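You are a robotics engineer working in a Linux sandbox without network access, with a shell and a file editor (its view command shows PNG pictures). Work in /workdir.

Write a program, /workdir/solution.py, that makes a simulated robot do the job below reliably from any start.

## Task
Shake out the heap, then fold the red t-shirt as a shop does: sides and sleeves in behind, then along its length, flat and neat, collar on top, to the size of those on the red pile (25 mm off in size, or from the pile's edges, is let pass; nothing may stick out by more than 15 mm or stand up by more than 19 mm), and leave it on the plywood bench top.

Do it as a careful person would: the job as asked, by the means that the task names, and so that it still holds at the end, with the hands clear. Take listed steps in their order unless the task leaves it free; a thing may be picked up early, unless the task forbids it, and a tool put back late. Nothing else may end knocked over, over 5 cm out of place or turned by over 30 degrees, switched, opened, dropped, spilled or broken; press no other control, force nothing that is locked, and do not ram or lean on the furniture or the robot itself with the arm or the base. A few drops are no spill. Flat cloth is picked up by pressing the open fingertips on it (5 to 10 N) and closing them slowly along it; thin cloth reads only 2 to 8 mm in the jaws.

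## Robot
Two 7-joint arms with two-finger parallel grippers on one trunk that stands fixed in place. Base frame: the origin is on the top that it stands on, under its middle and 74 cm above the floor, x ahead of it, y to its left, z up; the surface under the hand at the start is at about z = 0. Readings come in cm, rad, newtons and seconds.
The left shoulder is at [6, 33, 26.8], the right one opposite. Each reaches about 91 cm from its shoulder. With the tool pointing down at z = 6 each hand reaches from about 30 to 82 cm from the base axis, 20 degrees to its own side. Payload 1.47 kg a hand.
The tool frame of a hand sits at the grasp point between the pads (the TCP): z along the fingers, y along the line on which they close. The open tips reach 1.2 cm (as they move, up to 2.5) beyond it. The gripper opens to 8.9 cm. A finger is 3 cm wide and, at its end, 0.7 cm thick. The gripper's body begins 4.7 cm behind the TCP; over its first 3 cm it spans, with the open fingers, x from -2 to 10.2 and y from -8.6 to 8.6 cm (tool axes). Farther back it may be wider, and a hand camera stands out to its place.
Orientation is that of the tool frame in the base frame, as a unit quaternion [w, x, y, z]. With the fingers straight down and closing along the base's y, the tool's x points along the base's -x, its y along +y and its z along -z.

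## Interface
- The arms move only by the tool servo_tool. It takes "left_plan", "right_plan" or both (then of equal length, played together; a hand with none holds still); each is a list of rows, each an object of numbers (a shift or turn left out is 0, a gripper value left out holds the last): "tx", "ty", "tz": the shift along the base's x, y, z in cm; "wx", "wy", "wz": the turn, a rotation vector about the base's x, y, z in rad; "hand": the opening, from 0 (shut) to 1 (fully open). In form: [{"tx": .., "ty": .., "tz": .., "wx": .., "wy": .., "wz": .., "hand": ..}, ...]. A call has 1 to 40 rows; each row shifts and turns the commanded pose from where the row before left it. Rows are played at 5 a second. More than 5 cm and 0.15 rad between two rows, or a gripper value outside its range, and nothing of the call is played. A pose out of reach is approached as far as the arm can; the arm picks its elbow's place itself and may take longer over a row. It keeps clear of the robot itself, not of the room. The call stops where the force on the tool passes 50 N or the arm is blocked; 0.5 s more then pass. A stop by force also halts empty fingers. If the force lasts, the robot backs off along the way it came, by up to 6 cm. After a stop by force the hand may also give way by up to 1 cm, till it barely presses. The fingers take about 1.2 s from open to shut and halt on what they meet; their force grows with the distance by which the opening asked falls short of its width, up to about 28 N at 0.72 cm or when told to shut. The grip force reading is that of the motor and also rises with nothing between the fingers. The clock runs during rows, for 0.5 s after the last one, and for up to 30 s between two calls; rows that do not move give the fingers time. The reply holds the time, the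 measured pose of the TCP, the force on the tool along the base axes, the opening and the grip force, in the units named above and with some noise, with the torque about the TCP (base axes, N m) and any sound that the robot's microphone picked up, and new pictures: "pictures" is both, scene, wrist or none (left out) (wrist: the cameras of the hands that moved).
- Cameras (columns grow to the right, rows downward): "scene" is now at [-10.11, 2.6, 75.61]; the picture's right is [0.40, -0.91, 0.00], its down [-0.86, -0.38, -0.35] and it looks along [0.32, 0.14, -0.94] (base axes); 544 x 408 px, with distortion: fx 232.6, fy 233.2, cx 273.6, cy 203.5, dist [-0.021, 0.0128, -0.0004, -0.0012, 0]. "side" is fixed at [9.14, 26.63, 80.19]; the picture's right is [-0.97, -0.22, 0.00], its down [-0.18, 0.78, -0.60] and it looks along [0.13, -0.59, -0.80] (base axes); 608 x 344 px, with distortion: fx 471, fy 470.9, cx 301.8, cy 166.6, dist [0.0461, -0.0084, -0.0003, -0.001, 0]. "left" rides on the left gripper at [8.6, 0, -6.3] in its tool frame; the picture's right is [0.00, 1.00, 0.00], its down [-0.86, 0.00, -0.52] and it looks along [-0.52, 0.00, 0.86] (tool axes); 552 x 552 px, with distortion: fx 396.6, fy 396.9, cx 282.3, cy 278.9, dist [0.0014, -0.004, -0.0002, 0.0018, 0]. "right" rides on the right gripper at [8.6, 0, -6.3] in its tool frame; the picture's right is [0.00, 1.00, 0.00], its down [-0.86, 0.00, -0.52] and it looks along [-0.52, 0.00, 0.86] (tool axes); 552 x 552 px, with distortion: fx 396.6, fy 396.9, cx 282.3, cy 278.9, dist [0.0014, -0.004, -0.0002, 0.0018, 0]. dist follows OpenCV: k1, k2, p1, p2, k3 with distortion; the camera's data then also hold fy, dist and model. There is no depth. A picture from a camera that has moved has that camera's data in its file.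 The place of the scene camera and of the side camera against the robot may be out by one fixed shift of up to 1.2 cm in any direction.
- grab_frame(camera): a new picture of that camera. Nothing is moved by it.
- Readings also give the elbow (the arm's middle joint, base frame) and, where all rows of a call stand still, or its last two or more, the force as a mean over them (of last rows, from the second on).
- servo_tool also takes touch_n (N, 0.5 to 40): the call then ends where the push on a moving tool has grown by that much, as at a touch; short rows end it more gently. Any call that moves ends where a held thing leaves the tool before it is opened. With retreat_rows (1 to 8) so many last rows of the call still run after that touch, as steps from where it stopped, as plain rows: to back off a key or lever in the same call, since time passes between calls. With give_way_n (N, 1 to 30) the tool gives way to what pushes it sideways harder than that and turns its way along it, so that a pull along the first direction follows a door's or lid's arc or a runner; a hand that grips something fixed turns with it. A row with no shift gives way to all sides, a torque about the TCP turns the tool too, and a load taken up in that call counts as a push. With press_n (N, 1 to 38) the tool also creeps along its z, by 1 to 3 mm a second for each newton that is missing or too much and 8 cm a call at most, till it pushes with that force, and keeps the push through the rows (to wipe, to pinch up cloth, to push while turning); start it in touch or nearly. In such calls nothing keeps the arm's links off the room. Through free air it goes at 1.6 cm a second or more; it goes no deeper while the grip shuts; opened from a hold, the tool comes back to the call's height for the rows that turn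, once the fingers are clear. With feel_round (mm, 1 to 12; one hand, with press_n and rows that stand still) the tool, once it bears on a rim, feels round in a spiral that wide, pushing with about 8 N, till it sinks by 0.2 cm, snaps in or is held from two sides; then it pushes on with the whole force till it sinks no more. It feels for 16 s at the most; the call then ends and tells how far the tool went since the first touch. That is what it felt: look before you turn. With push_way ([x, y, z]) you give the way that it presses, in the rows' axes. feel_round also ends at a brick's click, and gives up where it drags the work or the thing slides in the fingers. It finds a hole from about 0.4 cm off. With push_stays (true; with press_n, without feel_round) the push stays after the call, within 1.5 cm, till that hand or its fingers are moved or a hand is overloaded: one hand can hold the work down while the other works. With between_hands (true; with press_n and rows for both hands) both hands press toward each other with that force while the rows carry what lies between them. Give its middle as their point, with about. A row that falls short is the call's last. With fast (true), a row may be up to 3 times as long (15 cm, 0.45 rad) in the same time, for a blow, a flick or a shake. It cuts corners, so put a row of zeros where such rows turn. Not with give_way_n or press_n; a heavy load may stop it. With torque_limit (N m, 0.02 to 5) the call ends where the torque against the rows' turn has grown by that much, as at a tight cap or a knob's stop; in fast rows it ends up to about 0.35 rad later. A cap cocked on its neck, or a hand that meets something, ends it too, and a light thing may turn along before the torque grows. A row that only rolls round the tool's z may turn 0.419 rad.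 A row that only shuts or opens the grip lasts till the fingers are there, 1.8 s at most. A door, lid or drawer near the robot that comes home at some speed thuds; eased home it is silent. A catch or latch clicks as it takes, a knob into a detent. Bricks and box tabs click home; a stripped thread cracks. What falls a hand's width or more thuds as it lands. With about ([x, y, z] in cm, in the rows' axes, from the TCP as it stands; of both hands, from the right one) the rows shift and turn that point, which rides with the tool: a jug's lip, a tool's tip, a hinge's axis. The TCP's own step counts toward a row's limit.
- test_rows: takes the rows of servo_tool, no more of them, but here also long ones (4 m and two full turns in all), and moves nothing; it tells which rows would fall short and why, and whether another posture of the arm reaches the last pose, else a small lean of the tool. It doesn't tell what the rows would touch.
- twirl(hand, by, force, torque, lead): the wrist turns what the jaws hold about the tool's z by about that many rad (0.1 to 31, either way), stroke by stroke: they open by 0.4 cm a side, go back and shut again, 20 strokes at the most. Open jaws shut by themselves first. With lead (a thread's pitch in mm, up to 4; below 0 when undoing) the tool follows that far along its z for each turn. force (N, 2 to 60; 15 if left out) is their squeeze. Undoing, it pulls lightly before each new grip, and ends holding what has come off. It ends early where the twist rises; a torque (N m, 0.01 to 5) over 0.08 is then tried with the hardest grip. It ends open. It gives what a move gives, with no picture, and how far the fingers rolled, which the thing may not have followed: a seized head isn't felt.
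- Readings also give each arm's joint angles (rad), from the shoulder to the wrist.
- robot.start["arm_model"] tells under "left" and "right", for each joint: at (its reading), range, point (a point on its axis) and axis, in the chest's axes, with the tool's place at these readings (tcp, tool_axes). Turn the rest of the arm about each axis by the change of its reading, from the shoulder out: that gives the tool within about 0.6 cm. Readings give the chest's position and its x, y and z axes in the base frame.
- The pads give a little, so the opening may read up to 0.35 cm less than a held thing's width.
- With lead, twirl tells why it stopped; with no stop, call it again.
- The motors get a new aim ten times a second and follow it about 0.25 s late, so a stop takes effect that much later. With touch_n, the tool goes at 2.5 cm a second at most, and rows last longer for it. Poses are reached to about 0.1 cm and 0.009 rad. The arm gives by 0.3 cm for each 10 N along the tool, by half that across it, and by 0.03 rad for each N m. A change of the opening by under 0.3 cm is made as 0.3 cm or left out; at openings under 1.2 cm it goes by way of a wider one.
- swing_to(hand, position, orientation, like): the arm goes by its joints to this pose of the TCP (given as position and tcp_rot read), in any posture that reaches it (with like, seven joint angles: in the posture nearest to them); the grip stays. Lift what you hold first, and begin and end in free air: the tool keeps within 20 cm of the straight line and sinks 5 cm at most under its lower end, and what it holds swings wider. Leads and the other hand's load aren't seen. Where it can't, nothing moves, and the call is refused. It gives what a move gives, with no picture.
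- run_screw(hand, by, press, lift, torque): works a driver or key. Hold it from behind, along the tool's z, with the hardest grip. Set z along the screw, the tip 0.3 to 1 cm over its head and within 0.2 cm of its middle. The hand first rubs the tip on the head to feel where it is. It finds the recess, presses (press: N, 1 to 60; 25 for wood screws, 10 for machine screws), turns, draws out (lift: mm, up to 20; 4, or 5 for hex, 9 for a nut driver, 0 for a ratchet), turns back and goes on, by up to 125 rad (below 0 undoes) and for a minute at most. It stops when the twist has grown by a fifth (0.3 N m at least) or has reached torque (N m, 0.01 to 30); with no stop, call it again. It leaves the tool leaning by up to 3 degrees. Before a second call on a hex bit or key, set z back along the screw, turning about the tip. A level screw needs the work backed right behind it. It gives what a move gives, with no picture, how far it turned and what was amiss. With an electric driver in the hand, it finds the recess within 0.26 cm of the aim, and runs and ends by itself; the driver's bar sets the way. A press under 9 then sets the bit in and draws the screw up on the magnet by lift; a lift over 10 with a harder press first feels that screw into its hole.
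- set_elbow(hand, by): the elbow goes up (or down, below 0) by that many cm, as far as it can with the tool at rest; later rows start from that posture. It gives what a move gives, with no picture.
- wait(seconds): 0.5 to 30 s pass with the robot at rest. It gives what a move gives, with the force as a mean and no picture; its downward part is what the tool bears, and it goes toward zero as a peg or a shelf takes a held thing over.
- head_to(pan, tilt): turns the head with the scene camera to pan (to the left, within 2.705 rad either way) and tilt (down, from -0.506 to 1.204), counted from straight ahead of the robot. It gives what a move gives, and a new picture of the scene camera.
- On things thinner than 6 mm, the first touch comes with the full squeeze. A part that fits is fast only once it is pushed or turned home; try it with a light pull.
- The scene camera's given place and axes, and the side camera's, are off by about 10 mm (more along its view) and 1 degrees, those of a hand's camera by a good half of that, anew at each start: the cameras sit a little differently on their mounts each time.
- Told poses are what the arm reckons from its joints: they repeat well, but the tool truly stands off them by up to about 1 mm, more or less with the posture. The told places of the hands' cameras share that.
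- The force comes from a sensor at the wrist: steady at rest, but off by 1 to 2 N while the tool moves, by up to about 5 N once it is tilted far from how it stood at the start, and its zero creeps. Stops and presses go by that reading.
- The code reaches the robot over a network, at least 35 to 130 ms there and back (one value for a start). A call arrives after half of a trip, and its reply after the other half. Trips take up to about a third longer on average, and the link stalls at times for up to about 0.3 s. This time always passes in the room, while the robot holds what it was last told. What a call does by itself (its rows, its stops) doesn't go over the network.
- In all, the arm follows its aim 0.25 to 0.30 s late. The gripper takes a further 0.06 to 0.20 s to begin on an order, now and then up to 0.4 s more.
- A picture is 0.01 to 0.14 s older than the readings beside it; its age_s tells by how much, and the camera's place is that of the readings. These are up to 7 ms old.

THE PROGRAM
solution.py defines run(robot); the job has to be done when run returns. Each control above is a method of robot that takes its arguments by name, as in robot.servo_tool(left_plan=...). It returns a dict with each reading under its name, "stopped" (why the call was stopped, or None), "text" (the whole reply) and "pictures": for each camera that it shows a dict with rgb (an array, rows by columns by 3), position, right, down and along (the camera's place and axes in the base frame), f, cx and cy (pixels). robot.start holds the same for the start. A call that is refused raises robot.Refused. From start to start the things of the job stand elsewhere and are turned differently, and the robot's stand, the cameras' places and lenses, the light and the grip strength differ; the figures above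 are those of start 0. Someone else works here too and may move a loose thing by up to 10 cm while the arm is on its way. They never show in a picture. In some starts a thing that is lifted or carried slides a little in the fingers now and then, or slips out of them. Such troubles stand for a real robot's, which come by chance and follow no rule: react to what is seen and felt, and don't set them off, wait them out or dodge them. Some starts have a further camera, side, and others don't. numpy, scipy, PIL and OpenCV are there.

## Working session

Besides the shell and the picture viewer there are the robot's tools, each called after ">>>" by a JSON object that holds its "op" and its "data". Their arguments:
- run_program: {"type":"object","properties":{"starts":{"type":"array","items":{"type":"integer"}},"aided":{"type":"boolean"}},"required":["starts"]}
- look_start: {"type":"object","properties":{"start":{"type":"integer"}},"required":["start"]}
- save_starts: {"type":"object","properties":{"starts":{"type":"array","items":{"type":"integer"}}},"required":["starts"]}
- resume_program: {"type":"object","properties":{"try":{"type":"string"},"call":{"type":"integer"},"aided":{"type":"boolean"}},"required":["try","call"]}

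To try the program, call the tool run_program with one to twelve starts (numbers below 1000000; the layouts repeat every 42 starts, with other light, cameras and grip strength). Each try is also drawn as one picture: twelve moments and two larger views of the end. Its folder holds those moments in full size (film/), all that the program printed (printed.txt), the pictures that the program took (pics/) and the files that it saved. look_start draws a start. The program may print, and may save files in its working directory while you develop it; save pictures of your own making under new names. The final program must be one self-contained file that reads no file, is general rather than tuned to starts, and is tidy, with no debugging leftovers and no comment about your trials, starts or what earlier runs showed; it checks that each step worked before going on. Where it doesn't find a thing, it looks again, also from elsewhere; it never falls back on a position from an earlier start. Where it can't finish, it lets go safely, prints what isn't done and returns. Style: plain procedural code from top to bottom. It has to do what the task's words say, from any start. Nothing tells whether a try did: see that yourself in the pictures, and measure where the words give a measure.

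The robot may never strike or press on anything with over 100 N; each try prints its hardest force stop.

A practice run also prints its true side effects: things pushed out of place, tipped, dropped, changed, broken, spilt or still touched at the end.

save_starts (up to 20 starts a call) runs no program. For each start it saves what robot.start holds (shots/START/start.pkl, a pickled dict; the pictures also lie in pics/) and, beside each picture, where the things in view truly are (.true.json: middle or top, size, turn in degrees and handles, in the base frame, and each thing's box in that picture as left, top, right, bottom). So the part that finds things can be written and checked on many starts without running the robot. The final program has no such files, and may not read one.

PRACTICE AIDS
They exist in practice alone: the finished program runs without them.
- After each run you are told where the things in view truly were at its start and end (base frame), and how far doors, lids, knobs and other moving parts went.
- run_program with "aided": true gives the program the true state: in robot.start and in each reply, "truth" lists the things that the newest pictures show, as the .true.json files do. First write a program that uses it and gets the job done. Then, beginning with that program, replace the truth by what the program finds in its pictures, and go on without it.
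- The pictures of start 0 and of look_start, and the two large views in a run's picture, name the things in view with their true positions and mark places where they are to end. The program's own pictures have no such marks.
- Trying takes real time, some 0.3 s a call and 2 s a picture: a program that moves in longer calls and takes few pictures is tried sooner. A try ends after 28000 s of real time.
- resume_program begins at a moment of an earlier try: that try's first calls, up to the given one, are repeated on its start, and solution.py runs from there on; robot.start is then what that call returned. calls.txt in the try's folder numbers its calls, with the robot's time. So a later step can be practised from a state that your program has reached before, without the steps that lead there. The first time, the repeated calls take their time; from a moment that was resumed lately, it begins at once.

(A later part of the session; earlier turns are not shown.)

```bash
cd /workdir; cat dev/p/0_head.py dev/p/1_arms.py
```

```text
"""Shake out the red t-shirt and fold it to the size of the shirts on the red pile.

Lengths are in cm, places in the base frame.
"""
import cv2
import numpy as np
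from scipy.spatial.transform import Rotation

HANDS = ("left", "right")
SIDE = {"left": 1, "right": -1}
OTHER = {"left": "right", "right": "left"}
UP = np.array([0.0, 0.0, 1.0])
FULL_OPENING = 8.88
LENGTH, BODY_WIDTH, SLEEVE_SPAN, SLEEVE_HEIGHT = 62.0, 44.0, 64.0, 50.0   # the t-shirt's cut, roughly

NOW = {}    # the robot's latest readings
ROOM = {}   # what is known of the bench and the things on it


class Mishap(Exception):
    """A step did not work; the text says how."""


def unit(v):
    return v / (np.linalg.norm(v, axis=-1, keepdims=True) + 1e-9)


def dot(a, b):
    return (a * b).sum(-1)


def over(v):
    return np.maximum(v, 0.0)


def angle(a, b):
    return np.degrees(np.arccos(np.clip(dot(unit(np.asarray(a, float)), unit(np.asarray(b, float))), -1, 1)))


def at_height(p, z):
    return np.array([p[0], p[1], z], float)


# ---------------------------------------------------------------- choosing poses

def tool_axes(yaw, tilt, roll):
    """The fingers lean by tilt toward the heading yaw; at roll 0 the camera is on that side."""
    angles = np.stack(np.broadcast_arrays(yaw, 180.0 - tilt, roll + 180.0), -1).reshape(-1, 3)
    return Rotation.from_euler("ZYZ", angles, degrees=True).as_matrix()


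AXES = np.concatenate([tool_axes(np.arange(0, 360, 10), 0, 0),
                       tool_axes(*np.meshgrid(np.arange(0, 360, 15), np.arange(13, 105, 13), np.arange(0, 360, 30)))])
CAMERA_SIDE, JAW_LINE, FINGERS = AXES[:, :, 0], AXES[:, :, 1], AXES[:, :, 2]
HAND_BALLS = np.array([[0, 0, -24.6], [0, 0, -18], [0, 0, -12], [-6, 0, -11], [10, 0, -8], [0, 4, -6], [0, -4, -6], [0, 0, -0.5]])
BALL_RADII = np.array([7.0, 7.5, 9.5, 7.5, 6.5, 6.0, 5.5, 5.0, 5.0, 3.0, 3.5, 3.0, 3.0, 1.5])


def shoulder_of(hand):
    return np.array([6.0, 33.0 * SIDE[hand], 26.8])


def arm_balls(hand, elbow, wrist, p, R):
    """The middles of balls that cover an arm, from the shoulder to the fingers."""
    upper = [shoulder_of(hand) + t * (elbow - shoulder_of(hand)) for t in (0.3, 0.65, 1)]
    lower = [elbow + t * (wrist - elbow) for t in (0.35, 0.7, 1)]
    return np.concatenate([np.stack(upper + lower, -2), p[..., None, :] + HAND_BALLS @ np.swapaxes(R, -1, -2)], -2)


def into_walls(balls):
    radii = BALL_RADII[:, None]
    return (over(ROOM["low"] + radii - balls) + over(balls + radii - ROOM["high"])).max((-1, -2))


def into_things(balls):
    return sum(over(BALL_RADII - np.linalg.norm(over(low - balls) + over(balls - high), axis=-1))[..., 3:].max(-1)
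               for low, high in ROOM["boxes"].values())


def into_each_other(balls, others):
    squares = dot(balls, balls)[..., None] - 2 * balls @ np.swapaxes(others, -1, -2) + dot(others, others)[..., None, :]
    gaps = np.sqrt(over(squares)) - BALL_RADII[:, None] - BALL_RADII
    return over(2.0 - gaps.min((-1, -2)))


def posture(hand, p, R):
    """For tool poses, with the elbow up: the arm's balls, the span from shoulder to wrist and the joint angles."""
    upper_arm, forearm = 29.77, 35.12
    along = R[..., 2]
    reach = p - 24.65 * along - shoulder_of(hand)
    fore, offset = unit(p - shoulder_of(hand)) - 0.5 * UP, 0.0
    for _ in range(8):
        offset = unit(offset + 2.0 * unit(fore - dot(fore, along)[..., None] * along))
        wrist = reach - 7.6 * offset
        span = np.linalg.norm(wrist, axis=-1)
        out = unit(wrist * [1, 1, 0])
        s = np.clip(span, 8.0, upper_arm + forearm - 0.04)
        rise = np.arcsin(wrist[..., 2] / span) + np.arccos((upper_arm ** 2 + s * s - forearm ** 2) / (2 * upper_arm * s))
        pitch = rise - np.arccos((s * s - upper_arm ** 2 - forearm ** 2) / (2 * upper_arm * forearm)) - 0.2225
        fore = np.cos(pitch)[..., None] * out + np.sin(pitch)[..., None] * UP
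    elbow = upper_arm * (np.cos(rise)[..., None] * out + np.sin(rise)[..., None] * UP)
    hinge, across = np.cross(along, offset), np.cross(out, UP)
    sense = -SIDE[hand]
    joints = np.stack([sense * np.arctan2(out[..., 1], out[..., 0]), 1.3935 - rise, 0 * rise, rise - pitch + 0.1775,
                       sense * np.arctan2(dot(np.cross(across, hinge), fore), dot(across, hinge)),
                       np.arccos(np.clip(dot(fore, along), -1, 1)),
                       sense * np.arctan2(dot(np.cross(offset, R[..., 0]), along), dot(offset, R[..., 0]))], -1)
    return arm_balls(hand, shoulder_of(hand) + elbow, shoulder_of(hand) + wrist, p, R), span, joints


def strain(hand, p, R):
    """How far tool poses go beyond the arm's easy range or into the room and its things; with their balls and joint angles."""
    balls, span, joints = posture(hand, p, R)
    cost = into_walls(balls) + into_things(balls) + over(span - 62.5) + over(21.0 - span)
    cost += 0.3 * over(-3.0 - balls[..., 2, 0]) + 0.2 * over(24.0 - np.linalg.norm((balls[..., 5, :] - shoulder_of(hand))[..., :2], axis=-1))
    cost += 10 * (over(abs(joints[..., [0, 4, 6]]) - [2.2, 2.0, 2.5]).sum(-1) + over(abs(joints[..., 5] - 1.45) - 0.9))
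    return cost, balls, joints


def options_at(hand, point, dislike, offset, count):
    """The best poses that bring the tool's point offset to point. dislike rates each of AXES, in degrees."""
    allowed = dislike < dislike.min() + 90
    R = AXES[allowed]
    p = np.asarray(point, float) - R @ np.asarray(offset, float)
    cost, balls, joints = strain(hand, p, R)
    cost = dislike[allowed] + 25 * cost + 3 * abs(joints[:, 6])
    best = np.argsort(cost)[:count]
    return {"p": p[best], "R": R[best], "cost": cost[best], "balls": balls[best], "joints": joints[best]}


def easiest_way(hand, stations, others, effort):
    """Which of the options to take at each station, for little strain and little joint travel, clear of the other arm."""
    before, total, links = posture(hand, *pose(hand))[2][None], np.zeros(1), []
    before[0, 6] = NOW[hand + "_joint angles"][6]
    for station, other in zip(stations, others):
        joints = station["joints"]
        costs = total + effort * (dot(joints, joints)[:, None] - 2 * joints @ before.T + dot(before, before))
        links.append(costs.argmin(1))
        before, total = joints, costs.min(1) + station["cost"] + (0 if other is None else 25 * into_each_other(station["balls"], other))
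    picks = [total.argmin()]
    for link in links[:0:-1]:
        picks.insert(0, link[picks[0]])
    return picks


def choose_poses(ways, dislikes, offset=(0, 0, 0), effort=3.0):
    """Legs that lead a point of each tool through the points of its way. dislikes holds, by hand, a rating for each point."""
    stations = {hand: [options_at(hand, *at, offset, 300) for at in zip(ways[hand], dislikes[hand])] for hand in ways}
    count = len(next(iter(ways.values())))
    balls = {hand: [None if hand in ways else posture(hand, *pose(hand))[0]] * count for hand in HANDS}
    legs = [{} for _ in range(count)]
    for hand in (list(ways) * 2)[:2 * len(ways) - 1]:
        for k, pick in enumerate(easiest_way(hand, stations[hand], balls[OTHER[hand]], effort)):
            legs[k][hand], balls[hand][k] = (stations[hand][k]["p"][pick], stations[hand][k]["R"][pick]), stations[hand][k]["balls"][pick]
    return legs


def choose_pose(hand, point, dislike, offset=(0, 0, 0)):
    station = options_at(hand, point, dislike, offset, 100)
    pick = easiest_way(hand, [station], [None], 3.0)[0]
    return station["p"][pick], station["R"][pick]


def off_line(directions, line):
    return 90 - abs(90 - angle(directions, line))


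def easy_pose(hand, point):
    """A pose with the fingers as far down as is easy and the camera on the side away from the shoulder."""
    out = unit((np.asarray(point) - shoulder_of(hand)) * [1, 1, 0])
    return choose_pose(hand, point, 0.5 * angle(FINGERS, -UP) + off_line(JAW_LINE, np.cross(out, UP)))


def rest_pose(hand):
    return easy_pose(hand, (43.0, 31.0 * SIDE[hand], 34.0))


# ---------------------------------------------------------------- moving

DETOURS = np.array([[0, 0, 0], [6, 0, 0], [13, 0, 0], [-7, 0, 0], [0, 0, 10], [4, 10, 0], [4, -10, 0]], float)


def pose(hand):
    w, x, y, z = NOW[hand + "_tcp_rot"]
    return np.array(NOW[hand + "_position"], float), Rotation.from_quat([x, y, z, w]).as_matrix()


def shifted(hand, by):
    p, R = pose(hand)
    return p + by, R


def holds(hand):
    return 0.1 < NOW[hand + "_grip_width"] < 2.5 and NOW[hand + "_grasp_force"] > 8


def turn_about(axis, angles):
    K = np.cross(np.eye(3), axis)
    return np.eye(3) + np.sin(angles)[..., None, None] * K + (1 - np.cos(angles))[..., None, None] * (K @ K)


def chain(hand, joints):
    """For rows of joint angles: the tool's pose, and a point on each joint's axis and that axis."""
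    model = ROOM["arms"][hand]
    R, t = np.eye(3), np.zeros((len(joints), 3)) + NOW["chest position"]
    points, axes = [], []
    for point, axis, change in zip(np.array(model["point"]), unit(np.array(model["axis"])), (joints - model["at"]).T):
        points.append(t + R @ point)
        R = R @ turn_about(axis, change)
        axes.append(R @ axis)
        t = points[-1] - R @ point
    return t + R @ np.array(model["tcp"]), R @ np.transpose(model["tool_axes"]), np.stack(points, 1), np.stack(axes, 1)


def rehearse(hand, joints, p, R):
    """Follow paths as the arm's servo does. Gives, along each, the joint angles, the balls and the shortfall."""
    joints = np.tile(joints, (len(p), 1))
    low, high = np.transpose(ROOM["arms"][hand]["range"])
    trace = []
    for k in range(p.shape[1]):
        for _ in range(2):
            tcp, axes_now, points, axes = chain(hand, joints)
            error = np.c_[p[:, k] - tcp, 15 * np.cross(axes_now, R[:, k], axis=1).sum(-1)]
            J = np.concatenate([np.cross(axes, tcp[:, None] - points), 30 * axes], -1)
            step = J @ np.linalg.solve(J.swapaxes(1, 2) @ J + np.eye(6), error[..., None])
            joints = np.clip(joints + np.clip(step[..., 0], -0.4, 0.4), low + 0.1, high - 0.03)
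        trace.append((joints, arm_balls(hand, points[:, 3], points[:, 5], p[:, k], R[:, k]), np.linalg.norm(error, axis=1)))
    return [np.stack(item, 1) for item in zip(*trace)]


def route(start, goal, detour, long_way, n):
    """n + 1 poses from start to goal, bent aside by detour, the tool rolling the short or the long way round."""
    t = np.linspace(0, 1, n + 1)
    p = start[0] + np.outer(t, goal[0] - start[0]) + np.outer(4 * t * (1 - t), detour)
    fingers = start[1][:, 2], goal[1][:, 2]
    leaning = turn_about(unit(np.cross(*fingers)), t * np.radians(angle(*fingers))) @ start[1]
    rest = leaning[-1].T @ goal[1]
    roll = np.arctan2(rest[1, 0], rest[0, 0])
    return p, leaning @ turn_about(UP, t * (roll - long_way * np.copysign(2 * np.pi, roll)))


def row_count(way, step):
    p, R = way
    turn = np.sqrt(((R[1:] - R[:-1]) ** 2).sum((1, 2)) / 2).max() * (len(p) - 1)
    return int(np.ceil(max(np.linalg.norm(np.diff(p, axis=0), axis=1).max() * (len(p) - 1) / step, turn / 0.33, 0.01) - 1e-6))


def plan_leg(at, joints, leg):
    """The rows of one leg for both hands. at and joints, the state before it, are brought up to date."""
    goal = {hand: leg.get(hand, at[hand]) for hand in HANDS}
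    ways, traces, costs = {}, {}, {}
    for hand in HANDS:
        free = hand in leg and "step" not in leg
        rolls = (0, 1) if dot(at[hand][1][:, 0], goal[hand][1][:, 0]) < 0.5 else (0,)
        ways[hand] = [(detour, long_way) for detour in DETOURS[:None if free else 1] for long_way in rolls]
    n = 1 + max(row_count(route(at[hand], goal[hand], *ways[hand][-1], 12), 7.0) for hand in HANDS)
    for hand in HANDS:
        p, R = map(np.array, zip(*[route(at[hand], goal[hand], *way, n) for way in ways[hand]]))
        traces[hand] = _, balls, short = rehearse(hand, joints[hand], p[:, 1:], R[:, 1:])
        trouble = 3 * into_walls(balls) + into_things(balls) + over(short - 1.0) + 0.3 * over(-6.0 - balls[..., 2, 0])
        costs[hand] = trouble.sum(1) + [0.06 * np.linalg.norm(detour) + long_way for detour, long_way in ways[hand]]
    clash = into_each_other(traces["left"][1][:, None], traces["right"][1][None]).sum(-1)
    total = costs["left"][:, None] + costs["right"] + clash
    best = dict(zip(HANDS, np.unravel_index(total.argmin(), total.shape)))
    n = max([leg.get("rows", 1)] + [row_count(route(at[hand], goal[hand], *ways[hand][best[hand]], 12), leg.get("step", 9.0)) for hand in HANDS])
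    rows = {}
    for hand in HANDS:
        depth = into_walls(traces[hand][1][best[hand]])
        log_plan(hand, depth, traces[hand][2][best[hand]], traces[hand][1][best[hand]], clash[best['left'], best['right']], ways[hand][best[hand]])  # DEV
        if depth.max() > max(3.0, depth[0] + 0.5):
            raise Mishap(f"the {hand} arm has no room")
        p, R = route(at[hand], goal[hand], *ways[hand][best[hand]], n)
        steps = np.c_[np.diff(p, axis=0), Rotation.from_matrix(R[1:] @ R[:-1].swapaxes(1, 2)).as_rotvec()]
        rows[hand] = [dict(zip(("tx", "ty", "tz", "wx", "wy", "wz"), step)) for step in steps.tolist()]
        if hand in leg.get("open", {}):
            rows[hand][0]["hand"] = float(leg["open"][hand] / FULL_OPENING)
        at[hand], joints[hand] = goal[hand], traces[hand][0][best[hand], -1]
    return rows


def move(robot, *legs, pictures="none", **options):
    """Play legs one after the other and return the new pictures.

    A leg holds a pose under each moving hand's name. It may hold "open" (the opening, by hand), "rows" (their least
    number) and "step" (cm a row; such a leg is kept straight).
    """
    for hand in HANDS:
        sag = posture(hand, *pose(hand))[0][2] - NOW[hand + "_elbow"]
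        if np.linalg.norm(sag) > 11.0 and sag[2] > 1.5:
            NOW.update(robot.set_elbow(hand=hand, by=float(sag[2])))
    at = {hand: pose(hand) for hand in HANDS}
    joints = {hand: np.array(NOW[hand + "_joint angles"]) for hand in HANDS}
    plans = {hand: [] for hand in HANDS if any(hand in leg or hand in leg.get("open", {}) for leg in legs)}
    for leg in legs:
        rows = plan_leg(at, joints, leg)
        for hand in plans:
            plans[hand] += rows[hand]
    count = max(map(len, plans.values()))
    most = 40
    if _sys._getframe(1).f_code.co_name in DEV.get('split', ()): most = -(-count // DEV['split'][_sys._getframe(1).f_code.co_name])  # DEV
    for first in range(0, count, most):
        part = {hand + "_plan": rows[first:first + most] for hand, rows in plans.items()}
        fast = any(np.linalg.norm([row["tx"], row["ty"], row["tz"]]) > 4.99
                   or np.linalg.norm([row["wx"], row["wy"], row["wz"]]) > 0.149 for rows in part.values() for row in rows)
        NOW.update(robot.servo_tool(**part, **options, fast=fast, pictures=pictures if first + most >= count or most < 40 else "none"))
        if NOW["stopped"] and not ("touch_n" in options and "as much as was asked" in NOW["stopped"]):
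            raise Mishap("a move " + NOW["stopped"].split(";")[0])
    return {name: dict(picture, name=name, readings=dict(NOW, pictures=None)) for name, picture in NOW["pictures"].items()}


def unwind(robot, hands=HANDS):
    """Swing arms to their places of rest, into the posture with the elbow up and the wrist unwound."""
    for hand in sorted(hands, key=lambda hand: SIDE[hand] * pose(hand)[0][1]):
        p, R = rest_pose(hand)
        x, y, z, w = Rotation.from_matrix(R).as_quat().tolist()
        NOW.update(robot.swing_to(hand=hand, position=p.tolist(), orientation=[w, x, y, z], like=posture(hand, p, R)[2].tolist()))
```

```bash
cd /workdir; cat dev/p/2_eyes.py dev/p/3_survey.py
```

```text
# ---------------------------------------------------------------- seeing

LENS = np.array([8.6, 0.0, -6.3])             # a hand camera's place in its tool frame
GAZE = AXES @ np.array([-0.33, 0.0, 0.94])    # the middle of what it sees ahead of the fingers


def view_pose(hand, eye, target):
    return choose_pose(hand, eye, 2 * angle(GAZE, np.subtract(target, eye)), LENS)


def camera_axes(picture):
    return np.array([picture["right"], picture["down"], picture["along"]], float)


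def camera_matrix(picture):
    return np.array([[picture["f"], 0, picture["cx"]], [0, picture.get("fy", picture["f"]), picture["cy"]], [0, 0, 1.0]])


def project(picture, points):
    seen = (np.asarray(points, float) - picture["position"]) @ camera_axes(picture).T
    x, y = (np.clip(seen[..., k] / np.maximum(seen[..., 2], 1e-3), -2, 2) for k in (0, 1))
    k1, k2, p1, p2, k3 = picture.get("dist", np.zeros(5))
    r2 = x * x + y * y
    gain = 1 + r2 * (k1 + r2 * (k2 + r2 * k3))
    bent = np.stack([x * gain + 2 * p1 * x * y + p2 * (r2 + 2 * x * x), y * gain + p1 * (r2 + 2 * y * y) + 2 * p2 * x * y], -1)
    K = camera_matrix(picture)
    return bent * [K[0, 0], K[1, 1]] + K[:2, 2]


def rays(picture, pixels):
    flat = cv2.undistortPoints(np.asarray(pixels, float).reshape(-1, 1, 2), camera_matrix(picture),
                               np.asarray(picture.get("dist", np.zeros(5)), float)).reshape(-1, 2)
    return unit(np.c_[flat, np.ones(len(flat))] @ camera_axes(picture))


def behind_robot(picture):
    """The pixels of a picture that the robot covers."""
    if "covered" in picture:
        return picture["covered"]
    covered = np.zeros(picture["rgb"].shape[:2], np.uint8)
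    readings = picture["readings"]
    balls = [((4.0 - 0.15 * z, 0.0, z), 4.5) for z in range(0, 60, 4)]
    for hand in HANDS:
        p, R, points, _ = chain(hand, np.array([readings[hand + "_joint angles"]]))
        arm = list(zip(arm_balls(hand, points[:, 3], points[:, 5], p, R)[0], np.minimum(BALL_RADII, 7.0) + 0.5))
        balls += [(at_height(shoulder_of(hand), z), 7.0) for z in range(2, 28, 5)] + (arm[:5] if hand == picture["name"] else arm)
    for middle, radius in balls:
        seen = camera_axes(picture) @ (np.asarray(middle) - picture["position"])
        if seen[2] > max(radius, 0.55 * np.linalg.norm(seen)):
            size = picture["f"] * radius / seen[2] * np.sqrt(np.linalg.norm(seen) / seen[2])
            cv2.circle(covered, project(picture, middle).astype(int).tolist(), int(size), 1, -1)
    if picture["name"] in HANDS:
        half = readings[picture["name"] + "_grip_width"] / 22
        side = np.array([[half + 0.10, 0.10], [half + 0.20, 0.45], [half + 0.38, 0.75]])
        outline = np.r_[side, side[::-1] * [-1, 1]] * picture["f"] + [picture["cx"], picture["cy"]]
        cv2.fillPoly(covered, [outline.astype(np.int32)], 1)
    picture["covered"] = covered > 0
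    return picture["covered"]


def log_colours(picture):
    if "colours" not in picture:
        picture["colours"] = np.log(cv2.GaussianBlur(picture["rgb"].astype(np.float32), (0, 0), 0.8) + 4)
    return picture["colours"]


def cleaned(mask, size=3):
    return cv2.morphologyEx(mask.astype(np.uint8), cv2.MORPH_OPEN, cv2.getStructuringElement(cv2.MORPH_ELLIPSE, (size, size)))


def red(picture):
    return cv2.morphologyEx(cleaned(log_colours(picture) @ [1, -1.55, 0.55] > 0.4), cv2.MORPH_CLOSE, np.ones((3, 3), np.uint8))


def warmth(picture):
    return cv2.blur(log_colours(picture) @ [1, -1.25, 0.25], (3, 3))


def grey(picture):
    return cleaned(warmth(picture) < ROOM["wood"][picture["name"]] - 0.075, 5)


def brightness(picture):
    return log_colours(picture) @ [0.6, 0.3, 0.1]


def grid(xs, ys, z):
    return np.stack(np.broadcast_arrays(np.asarray(xs, float)[:, None], np.asarray(ys, float), z), -1)


def sample(picture, values, points):
    """A picture's values at a grid of points in the room; NaN where a point is not in view."""
    uv = project(picture, points).astype(np.float32)
    values = np.where(behind_robot(picture), np.nan, values).astype(np.float32)
    return cv2.remap(values, uv[..., 0], uv[..., 1], cv2.INTER_LINEAR, borderValue=np.nan)


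def merged(pictures, quality, points):
    """The mean of a quality, such as red, over the pictures that show each point."""
    layers = np.array([sample(picture, quality(picture), points) for picture in pictures])
    count = np.isfinite(layers).sum(0)
    return np.where(count > 0, np.nansum(layers, 0) / np.maximum(count, 1), np.nan)


def blobs(mask, least):
    """The connected parts of a mask that have at least so many cells, the largest first."""
    count, labels, stats, _ = cv2.connectedComponentsWithStats(mask.astype(np.uint8), connectivity=4)
    return [labels == k for k in 1 + np.argsort(-stats[1:, 4]) if stats[k, 4] >= least]


def rectangle(points):
    """The smallest rectangle round level points: its middle, long axis, length, width and corners."""
    box = cv2.boxPoints(cv2.minAreaRect(np.asarray(points)[:, :2].astype(np.float32))).astype(float)
    long, short = sorted((box[1] - box[0], box[2] - box[1]), key=np.linalg.norm, reverse=True)
    return {"middle": at_height(box.mean(0), 0), "axis": at_height(unit(long), 0), "length": np.linalg.norm(long),
            "width": np.linalg.norm(short), "corners": box}


def set_box(name, points, top, margin=0.0):
    """Note something that the arms have to keep clear of."""
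    ROOM["boxes"][name] = at_height(points.min(0) - margin, -10.0), at_height(points.max(0) + margin, top)


# ---------------------------------------------------------------- the bench and the things on it

def look_round(robot, height):
    """Pictures of the whole bench from the hands' cameras."""
    pictures = []
    for eye, target in (((50, 24), (34, 8)), ((48, 32), (24, 55)), ((50, 33), (52, 72)), ((52, 26), (68, 16))):
        leg = {hand: view_pose(hand, (eye[0], eye[1] * SIDE[hand], height), (target[0], target[1] * SIDE[hand], 0)) for hand in HANDS}
        pictures += move(robot, dict(leg, open=dict.fromkeys(HANDS, 0.0), rows=6), pictures="wrist").values()
    return pictures


def open_ahead(pictures, far):
    """Whether two pictures agree on a floor beyond the bench's far edge; if not, a wall is taken to stand there."""
    floor = grid(np.arange(far + 25, far + 90), np.arange(-40, 40), -74.0)
    layers = [sample(picture, brightness(picture), floor) for picture in pictures]
    layers = [cv2.GaussianBlur(layer, (7, 7), 1.5) for layer in layers]
    layers = [layer - cv2.blur(layer, (11, 1)) for layer in layers]
    both = np.isfinite(layers[0] + layers[1])
    log('  floor', both.sum(), np.corrcoef(layers[0][both], layers[1][both])[0, 1].round(2), layers[0][both].std().round(4))  # DEV
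    return both.sum() > 500 and np.corrcoef(layers[0][both], layers[1][both])[0, 1] > 0.5


def find_things(pictures):
    """Note the bench's edges, and return roughly where the heap, the pile and the basket (or None) are."""
    ROOM["wood"] = {picture["name"]: np.percentile(warmth(picture)[:320][red(picture)[:320] == 0], 65) for picture in pictures[:2]}
    points = grid(np.arange(-10, 90, 0.5), np.arange(-110, 110, 0.5), 0.0)
    x, y = points[..., 0], points[..., 1]
    greys, reds = merged(pictures, grey, points), merged(pictures, red, points)
    top = blobs(cleaned((greys < 0.3) | (np.isnan(greys) & (x < 25) & (abs(y) < 48)), 7), 4000)
    if not top:
        raise Mishap("the bench was not seen")
    far = np.percentile(np.where(top[0], x, 0).max(0)[abs(y[0]) < 40], 60)
    spans = [np.percentile(y[top[0] & (abs(x - strip) < 4)], [0.5, 99.5]) for strip in (4.0, far - 6)]
    ends = np.array([max(spans[0][0], spans[1][0]), min(spans[0][1], spans[1][1])])
    ROOM.update(far=far, ends=ends, open_ahead=open_ahead(pictures[-2:], far))
    ROOM["low"][1], ROOM["high"][1] = ends
    ROOM["low"][0], ROOM["high"][0] = (-20.0, far + 40) if ROOM["open_ahead"] else (-32.0, far - 0.5)
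    on_bench = (x < far - 1.5) & (y > ends[0] + 1) & (y < ends[1] - 1)
    cloths = [points[blob] for blob in blobs(cleaned((reds > 0.5) & on_bench, 7), 800)[:2]]
    if len(cloths) < 2:
        raise Mishap("the heap and the pile were not both seen")
    heap, pile = sorted(cloths, key=len)
    baskets = blobs(cleaned((greys > 0.6) & on_bench & (x > 10), 21), 800)
    DEV['maps'] = greys, reds  # DEV
    return heap, pile, points[baskets[0]] if baskets else None


def top_of(pictures, quality, near, heights):
    """The rectangle of a thing's top, at the one of the heights where the pictures agree best on its outline."""
    xs, ys = near[0] + np.arange(-30, 30, 0.3), near[1] + np.arange(-26, 26, 0.3)
    masks = []
    for picture in pictures:
        rows, columns = np.indices(picture["rgb"].shape[:2])[:, ::4, ::4]
        ray = rays(picture, np.stack([columns, rows], -1))
        foot = picture["position"] - ray * picture["position"][2] / np.minimum(ray[:, 2:], -0.01)
        inside = (foot[:, 0] < ROOM["far"] - 1) & (abs(foot[:, 1] - ROOM["ends"].mean()) < np.ptp(ROOM["ends"]) / 2 - 1)
        inside = cv2.resize(inside.reshape(rows.shape).astype(np.uint8), picture["rgb"].shape[1::-1], interpolation=cv2.INTER_NEAREST)
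        masks.append(np.where(inside | (quality is red), quality(picture), np.nan))
    layers = [np.array([sample(picture, mask, grid(xs, ys, z)) for picture, mask in zip(pictures, masks)]) for z in heights]
    best = int(np.argmin([np.nanmean(abs(layer[0] - layer[-1])) for layer in layers]))
    parts = blobs(cleaned((layers[best] > 0.5).any(0) & ~(layers[best] < 0.5).any(0), 11), 3000)
    if not parts:
        raise Mishap("a thing on the bench was not seen from close by")
    points = grid(xs, ys, heights[best])
    part = min(parts, key=lambda part: np.linalg.norm(points[part].mean(0)[:2] - near[:2]))
    return dict(rectangle(points[part]), top=heights[best])


def look_closely(robot, near, level=0.0):
    """Two pictures of a place on the bench from above."""
    hand = "left" if near[1] > 0 else "right"
    outward = unit((near - shoulder_of(hand)) * [1, 1, 0])
    eye = at_height(near + outward * max(6.0, 44.0 - np.linalg.norm((near - shoulder_of(hand))[:2])), 55.0)
    p, R = view_pose(hand, eye, at_height(near, level + 5.0))
    aside = 6.0 * np.cross(UP, outward)
    first = move(robot, {hand: (p + aside, R), OTHER[hand]: rest_pose(OTHER[hand]), "open": {hand: 0.0}}, pictures="wrist")
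    return [first[hand], move(robot, {hand: (p - aside, R), "rows": 4}, pictures="wrist")[hand]]


def survey(robot):
    """Find the bench, the heap, the pile and the basket, and measure the last two."""
    heap, pile, basket = find_things(look_round(robot, 56.0 + 4 * ROOM["rounds"]))
    log('  bench', ROOM['far'], ROOM['ends'], ROOM['open_ahead'], 'heap', heap.mean(0), len(heap), 'pile', pile.mean(0), len(pile), 'basket', None if basket is None else basket.mean(0))  # DEV
    pile_side = int(pile[:, 1].mean() > heap[:, 1].mean())
    beyond = ROOM["ends"][1 - pile_side] + np.array([4.0, 60.0]) * (1 - 2 * pile_side)
    set_box("beyond", np.c_[[-20.0, 90.0], beyond], 6.0)
    set_box("further", np.c_[[-20.0, 90.0], beyond + 10 * (1 - 2 * pile_side)], 45.0)
    ROOM["high" if pile_side == 0 else "low"][1] = beyond[1]
    set_box("heap", heap, 15.0, 1.0)
    ROOM["pile"] = top_of(look_closely(robot, pile.mean(0)), red, pile.mean(0), np.arange(1.0, 10.0, 0.4))
    set_box("pile", ROOM["pile"]["corners"], ROOM["pile"]["top"] + 3.0, 1.0)
    ROOM["basket"] = None if basket is None else top_of(look_closely(robot, basket.mean(0)), grey, basket.mean(0), np.arange(4.0, 14.0, 0.4))
    log('  pile', {k: np.round(v, 1).tolist() for k, v in ROOM['pile'].items() if k != 'corners'}, '\n  basket', {k: np.round(v, 2).tolist() for k, v in ROOM['basket'].items() if k != 'corners'}, '\n ', [(t['centre'], t['yaw']) for t in (truth('folded'), truth('washing')) if t])  # DEV


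def plan_work():
    """Choose which way the shirt is to lie, where it is spread, and where it ends, clear of the basket's place."""
    basket, (low, high) = ROOM["basket"], ROOM["boxes"]["pile"]
    pile_side = np.sign(low[1] + high[1] - ROOM["ends"].sum())
    free = np.array([ROOM["ends"][0] + 2, low[1] - 3] if pile_side > 0 else [high[1] + 3, ROOM["ends"][1] - 2])
    last = free.copy()
    if basket:
        last[int(pile_side < 0)] = pile_side * ((pile_side * basket["corners"][:, 1]).max() + 2)
    way = 1 if last.mean() < 0 else -1
    size = ROOM["pile"]["length"] + 0.8, ROOM["pile"]["width"]
    ROOM.update(free=free, way=way, size=size, collar_hand=HANDS[way < 0], hem_hand=HANDS[way > 0],
                middle=np.clip(-8.0 * way, free[0] + LENGTH / 2, free[1] - LENGTH / 2),
                side_fold=ROOM["far"] + (0.5 if ROOM["open_ahead"] else -8.0),
                last_fold=way * min(max(0.0, (way * last).min() + size[0]), (way * last).max()))
    log('  work', {k: ROOM[k] for k in ('free', 'way', 'size', 'middle', 'side_fold', 'last_fold')}, last)  # DEV


# ---------------------------------------------------------------- making room

def find_basket(robot, near):
    """Where the basket stands now, close to near, the middle of its foot."""
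    basket, pictures = ROOM["basket"], look_closely(robot, near, near[2])
    size = np.round(np.array([basket["width"], basket["length"]]) / 0.3).astype(int)
    finds = []
    for turn in np.radians(np.arange(-24, 25, 2)):
        R = turn_about(UP, turn) @ np.array([basket["axis"], np.cross(UP, basket["axis"]), UP]).T
        points = near + grid(np.arange(-30, 30, 0.3), np.arange(-27, 27, 0.3), basket["top"]) @ R.T
        layer = np.nan_to_num(merged(pictures, grey, points) - 0.6)
        sums = [cv2.boxFilter(layer, -1, (size + more).tolist(), normalize=False, borderType=cv2.BORDER_CONSTANT) for more in (-10, 0, 10)]
        score = (2 * sums[1] - sums[0] - sums[2]) / (10 * size.sum())
        finds.append((score.max(), points.reshape(-1, 3)[score.argmax()] - basket["top"] * UP, R[:, 0]))
    score, foot, axis = max(finds, key=lambda find: find[0])
    log('  basket at', round(score, 2), foot, np.degrees(np.arctan2(axis[1], axis[0])).round(), (truth('washing') or {}).get('centre'))  # DEV
    if score < 0.35:
        raise Mishap("the basket was not seen")
    return foot, axis


def basket_way(foot, goal):
    """Where the basket's foot goes on a way round the front of the bench, a little above what lies beneath."""
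    half = np.ptp(ROOM["basket"]["corners"], axis=0) / 2
    front = max(ROOM["far"] - half[0] - 4.0, foot[0], goal[0])
    corners = np.array([foot[:2], [front, foot[1]], [front, goal[1]], goal[:2]])
    along = np.r_[0, np.cumsum(np.linalg.norm(np.diff(corners, axis=0), axis=1))]
    steps = np.linspace(0, along[-1], int(along[-1] / 6.0) + 2)
    way = np.c_[np.interp(steps, along, corners[:, 0]), np.interp(steps, along, corners[:, 1]), np.full(len(steps), 2.5)]
    for name in ("pile", "heap"):
        low, high = ROOM["boxes"][name]
        above = ((way[:, :2] + half > low[:2]) & (way[:, :2] - half < high[:2])).all(1)
        for step in steps[above]:
            way[:, 2] = np.maximum(way[:, 2], high[2] + 2.0 - 0.7 * over(abs(steps - step) - 7.0))
    return way


def carry_basket(robot, foot, axis, goal):
    """Take the basket by its rim and set the middle of its foot on goal. Gives where the foot came to rest."""
    basket = ROOM["basket"]
    way = np.r_[[foot], basket_way(foot, goal), [goal + 2.5 * UP]]
    choices = []
    for hand, side, turn in np.ndindex(2, 2, 2):
        hand, rim, jaws = HANDS[hand], (1 - 2 * side) * np.cross(UP, axis), (1 - 2 * turn) * np.cross(UP, axis)
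        R = np.array([np.cross(UP, jaws), jaws, -UP]).T
        places = way + rim * (basket["width"] / 2 - 0.6) + (basket["top"] - 1.8) * UP
        cost, _, joints = strain(hand, places, np.broadcast_to(R, (len(way), 3, 3)))
        choices.append((cost.max() + 0.2 * abs(joints[:, 6]).max(), hand, places, R))
    cost, hand, places, R = min(choices, key=lambda choice: choice[0])
    log('  basket choices', [round(float(c[0]), 1) for c in choices], 'heights', way[:, 2])  # DEV
    aside = easy_pose(OTHER[hand], (40.0, -38.0 * SIDE[hand], 62.0))
    move(robot, {hand: (places[0] + 16 * UP, R), OTHER[hand]: aside, "open": {hand: 5.0}}, {hand: (places[0] + 6 * UP, R), "step": 4.0})
    move(robot, {hand: (places[0], R), "step": 0.5}, touch_n=8.0)
    if NOW["stopped"] or not (move(robot, {"open": {hand: 0.0}}) or holds(hand)):
        raise Mishap("the basket's rim was missed")
    move(robot, *[{hand: (p, R), "step": 8.0} for p in places[1:-1]], {hand: (places[-1], R), "step": 3.0})
    move(robot, {hand: shifted(hand, -5.0 * UP), "step": 0.5}, touch_n=7.0)
    level = foot[2] + pose(hand)[0][2] - places[0][2]
    log('  set down at', level)  # DEV
    move(robot, {"open": {hand: 5.0}, "rows": 3}, {hand: shifted(hand, 16 * UP), "step": 6.0})
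    return at_height(goal, level)
```

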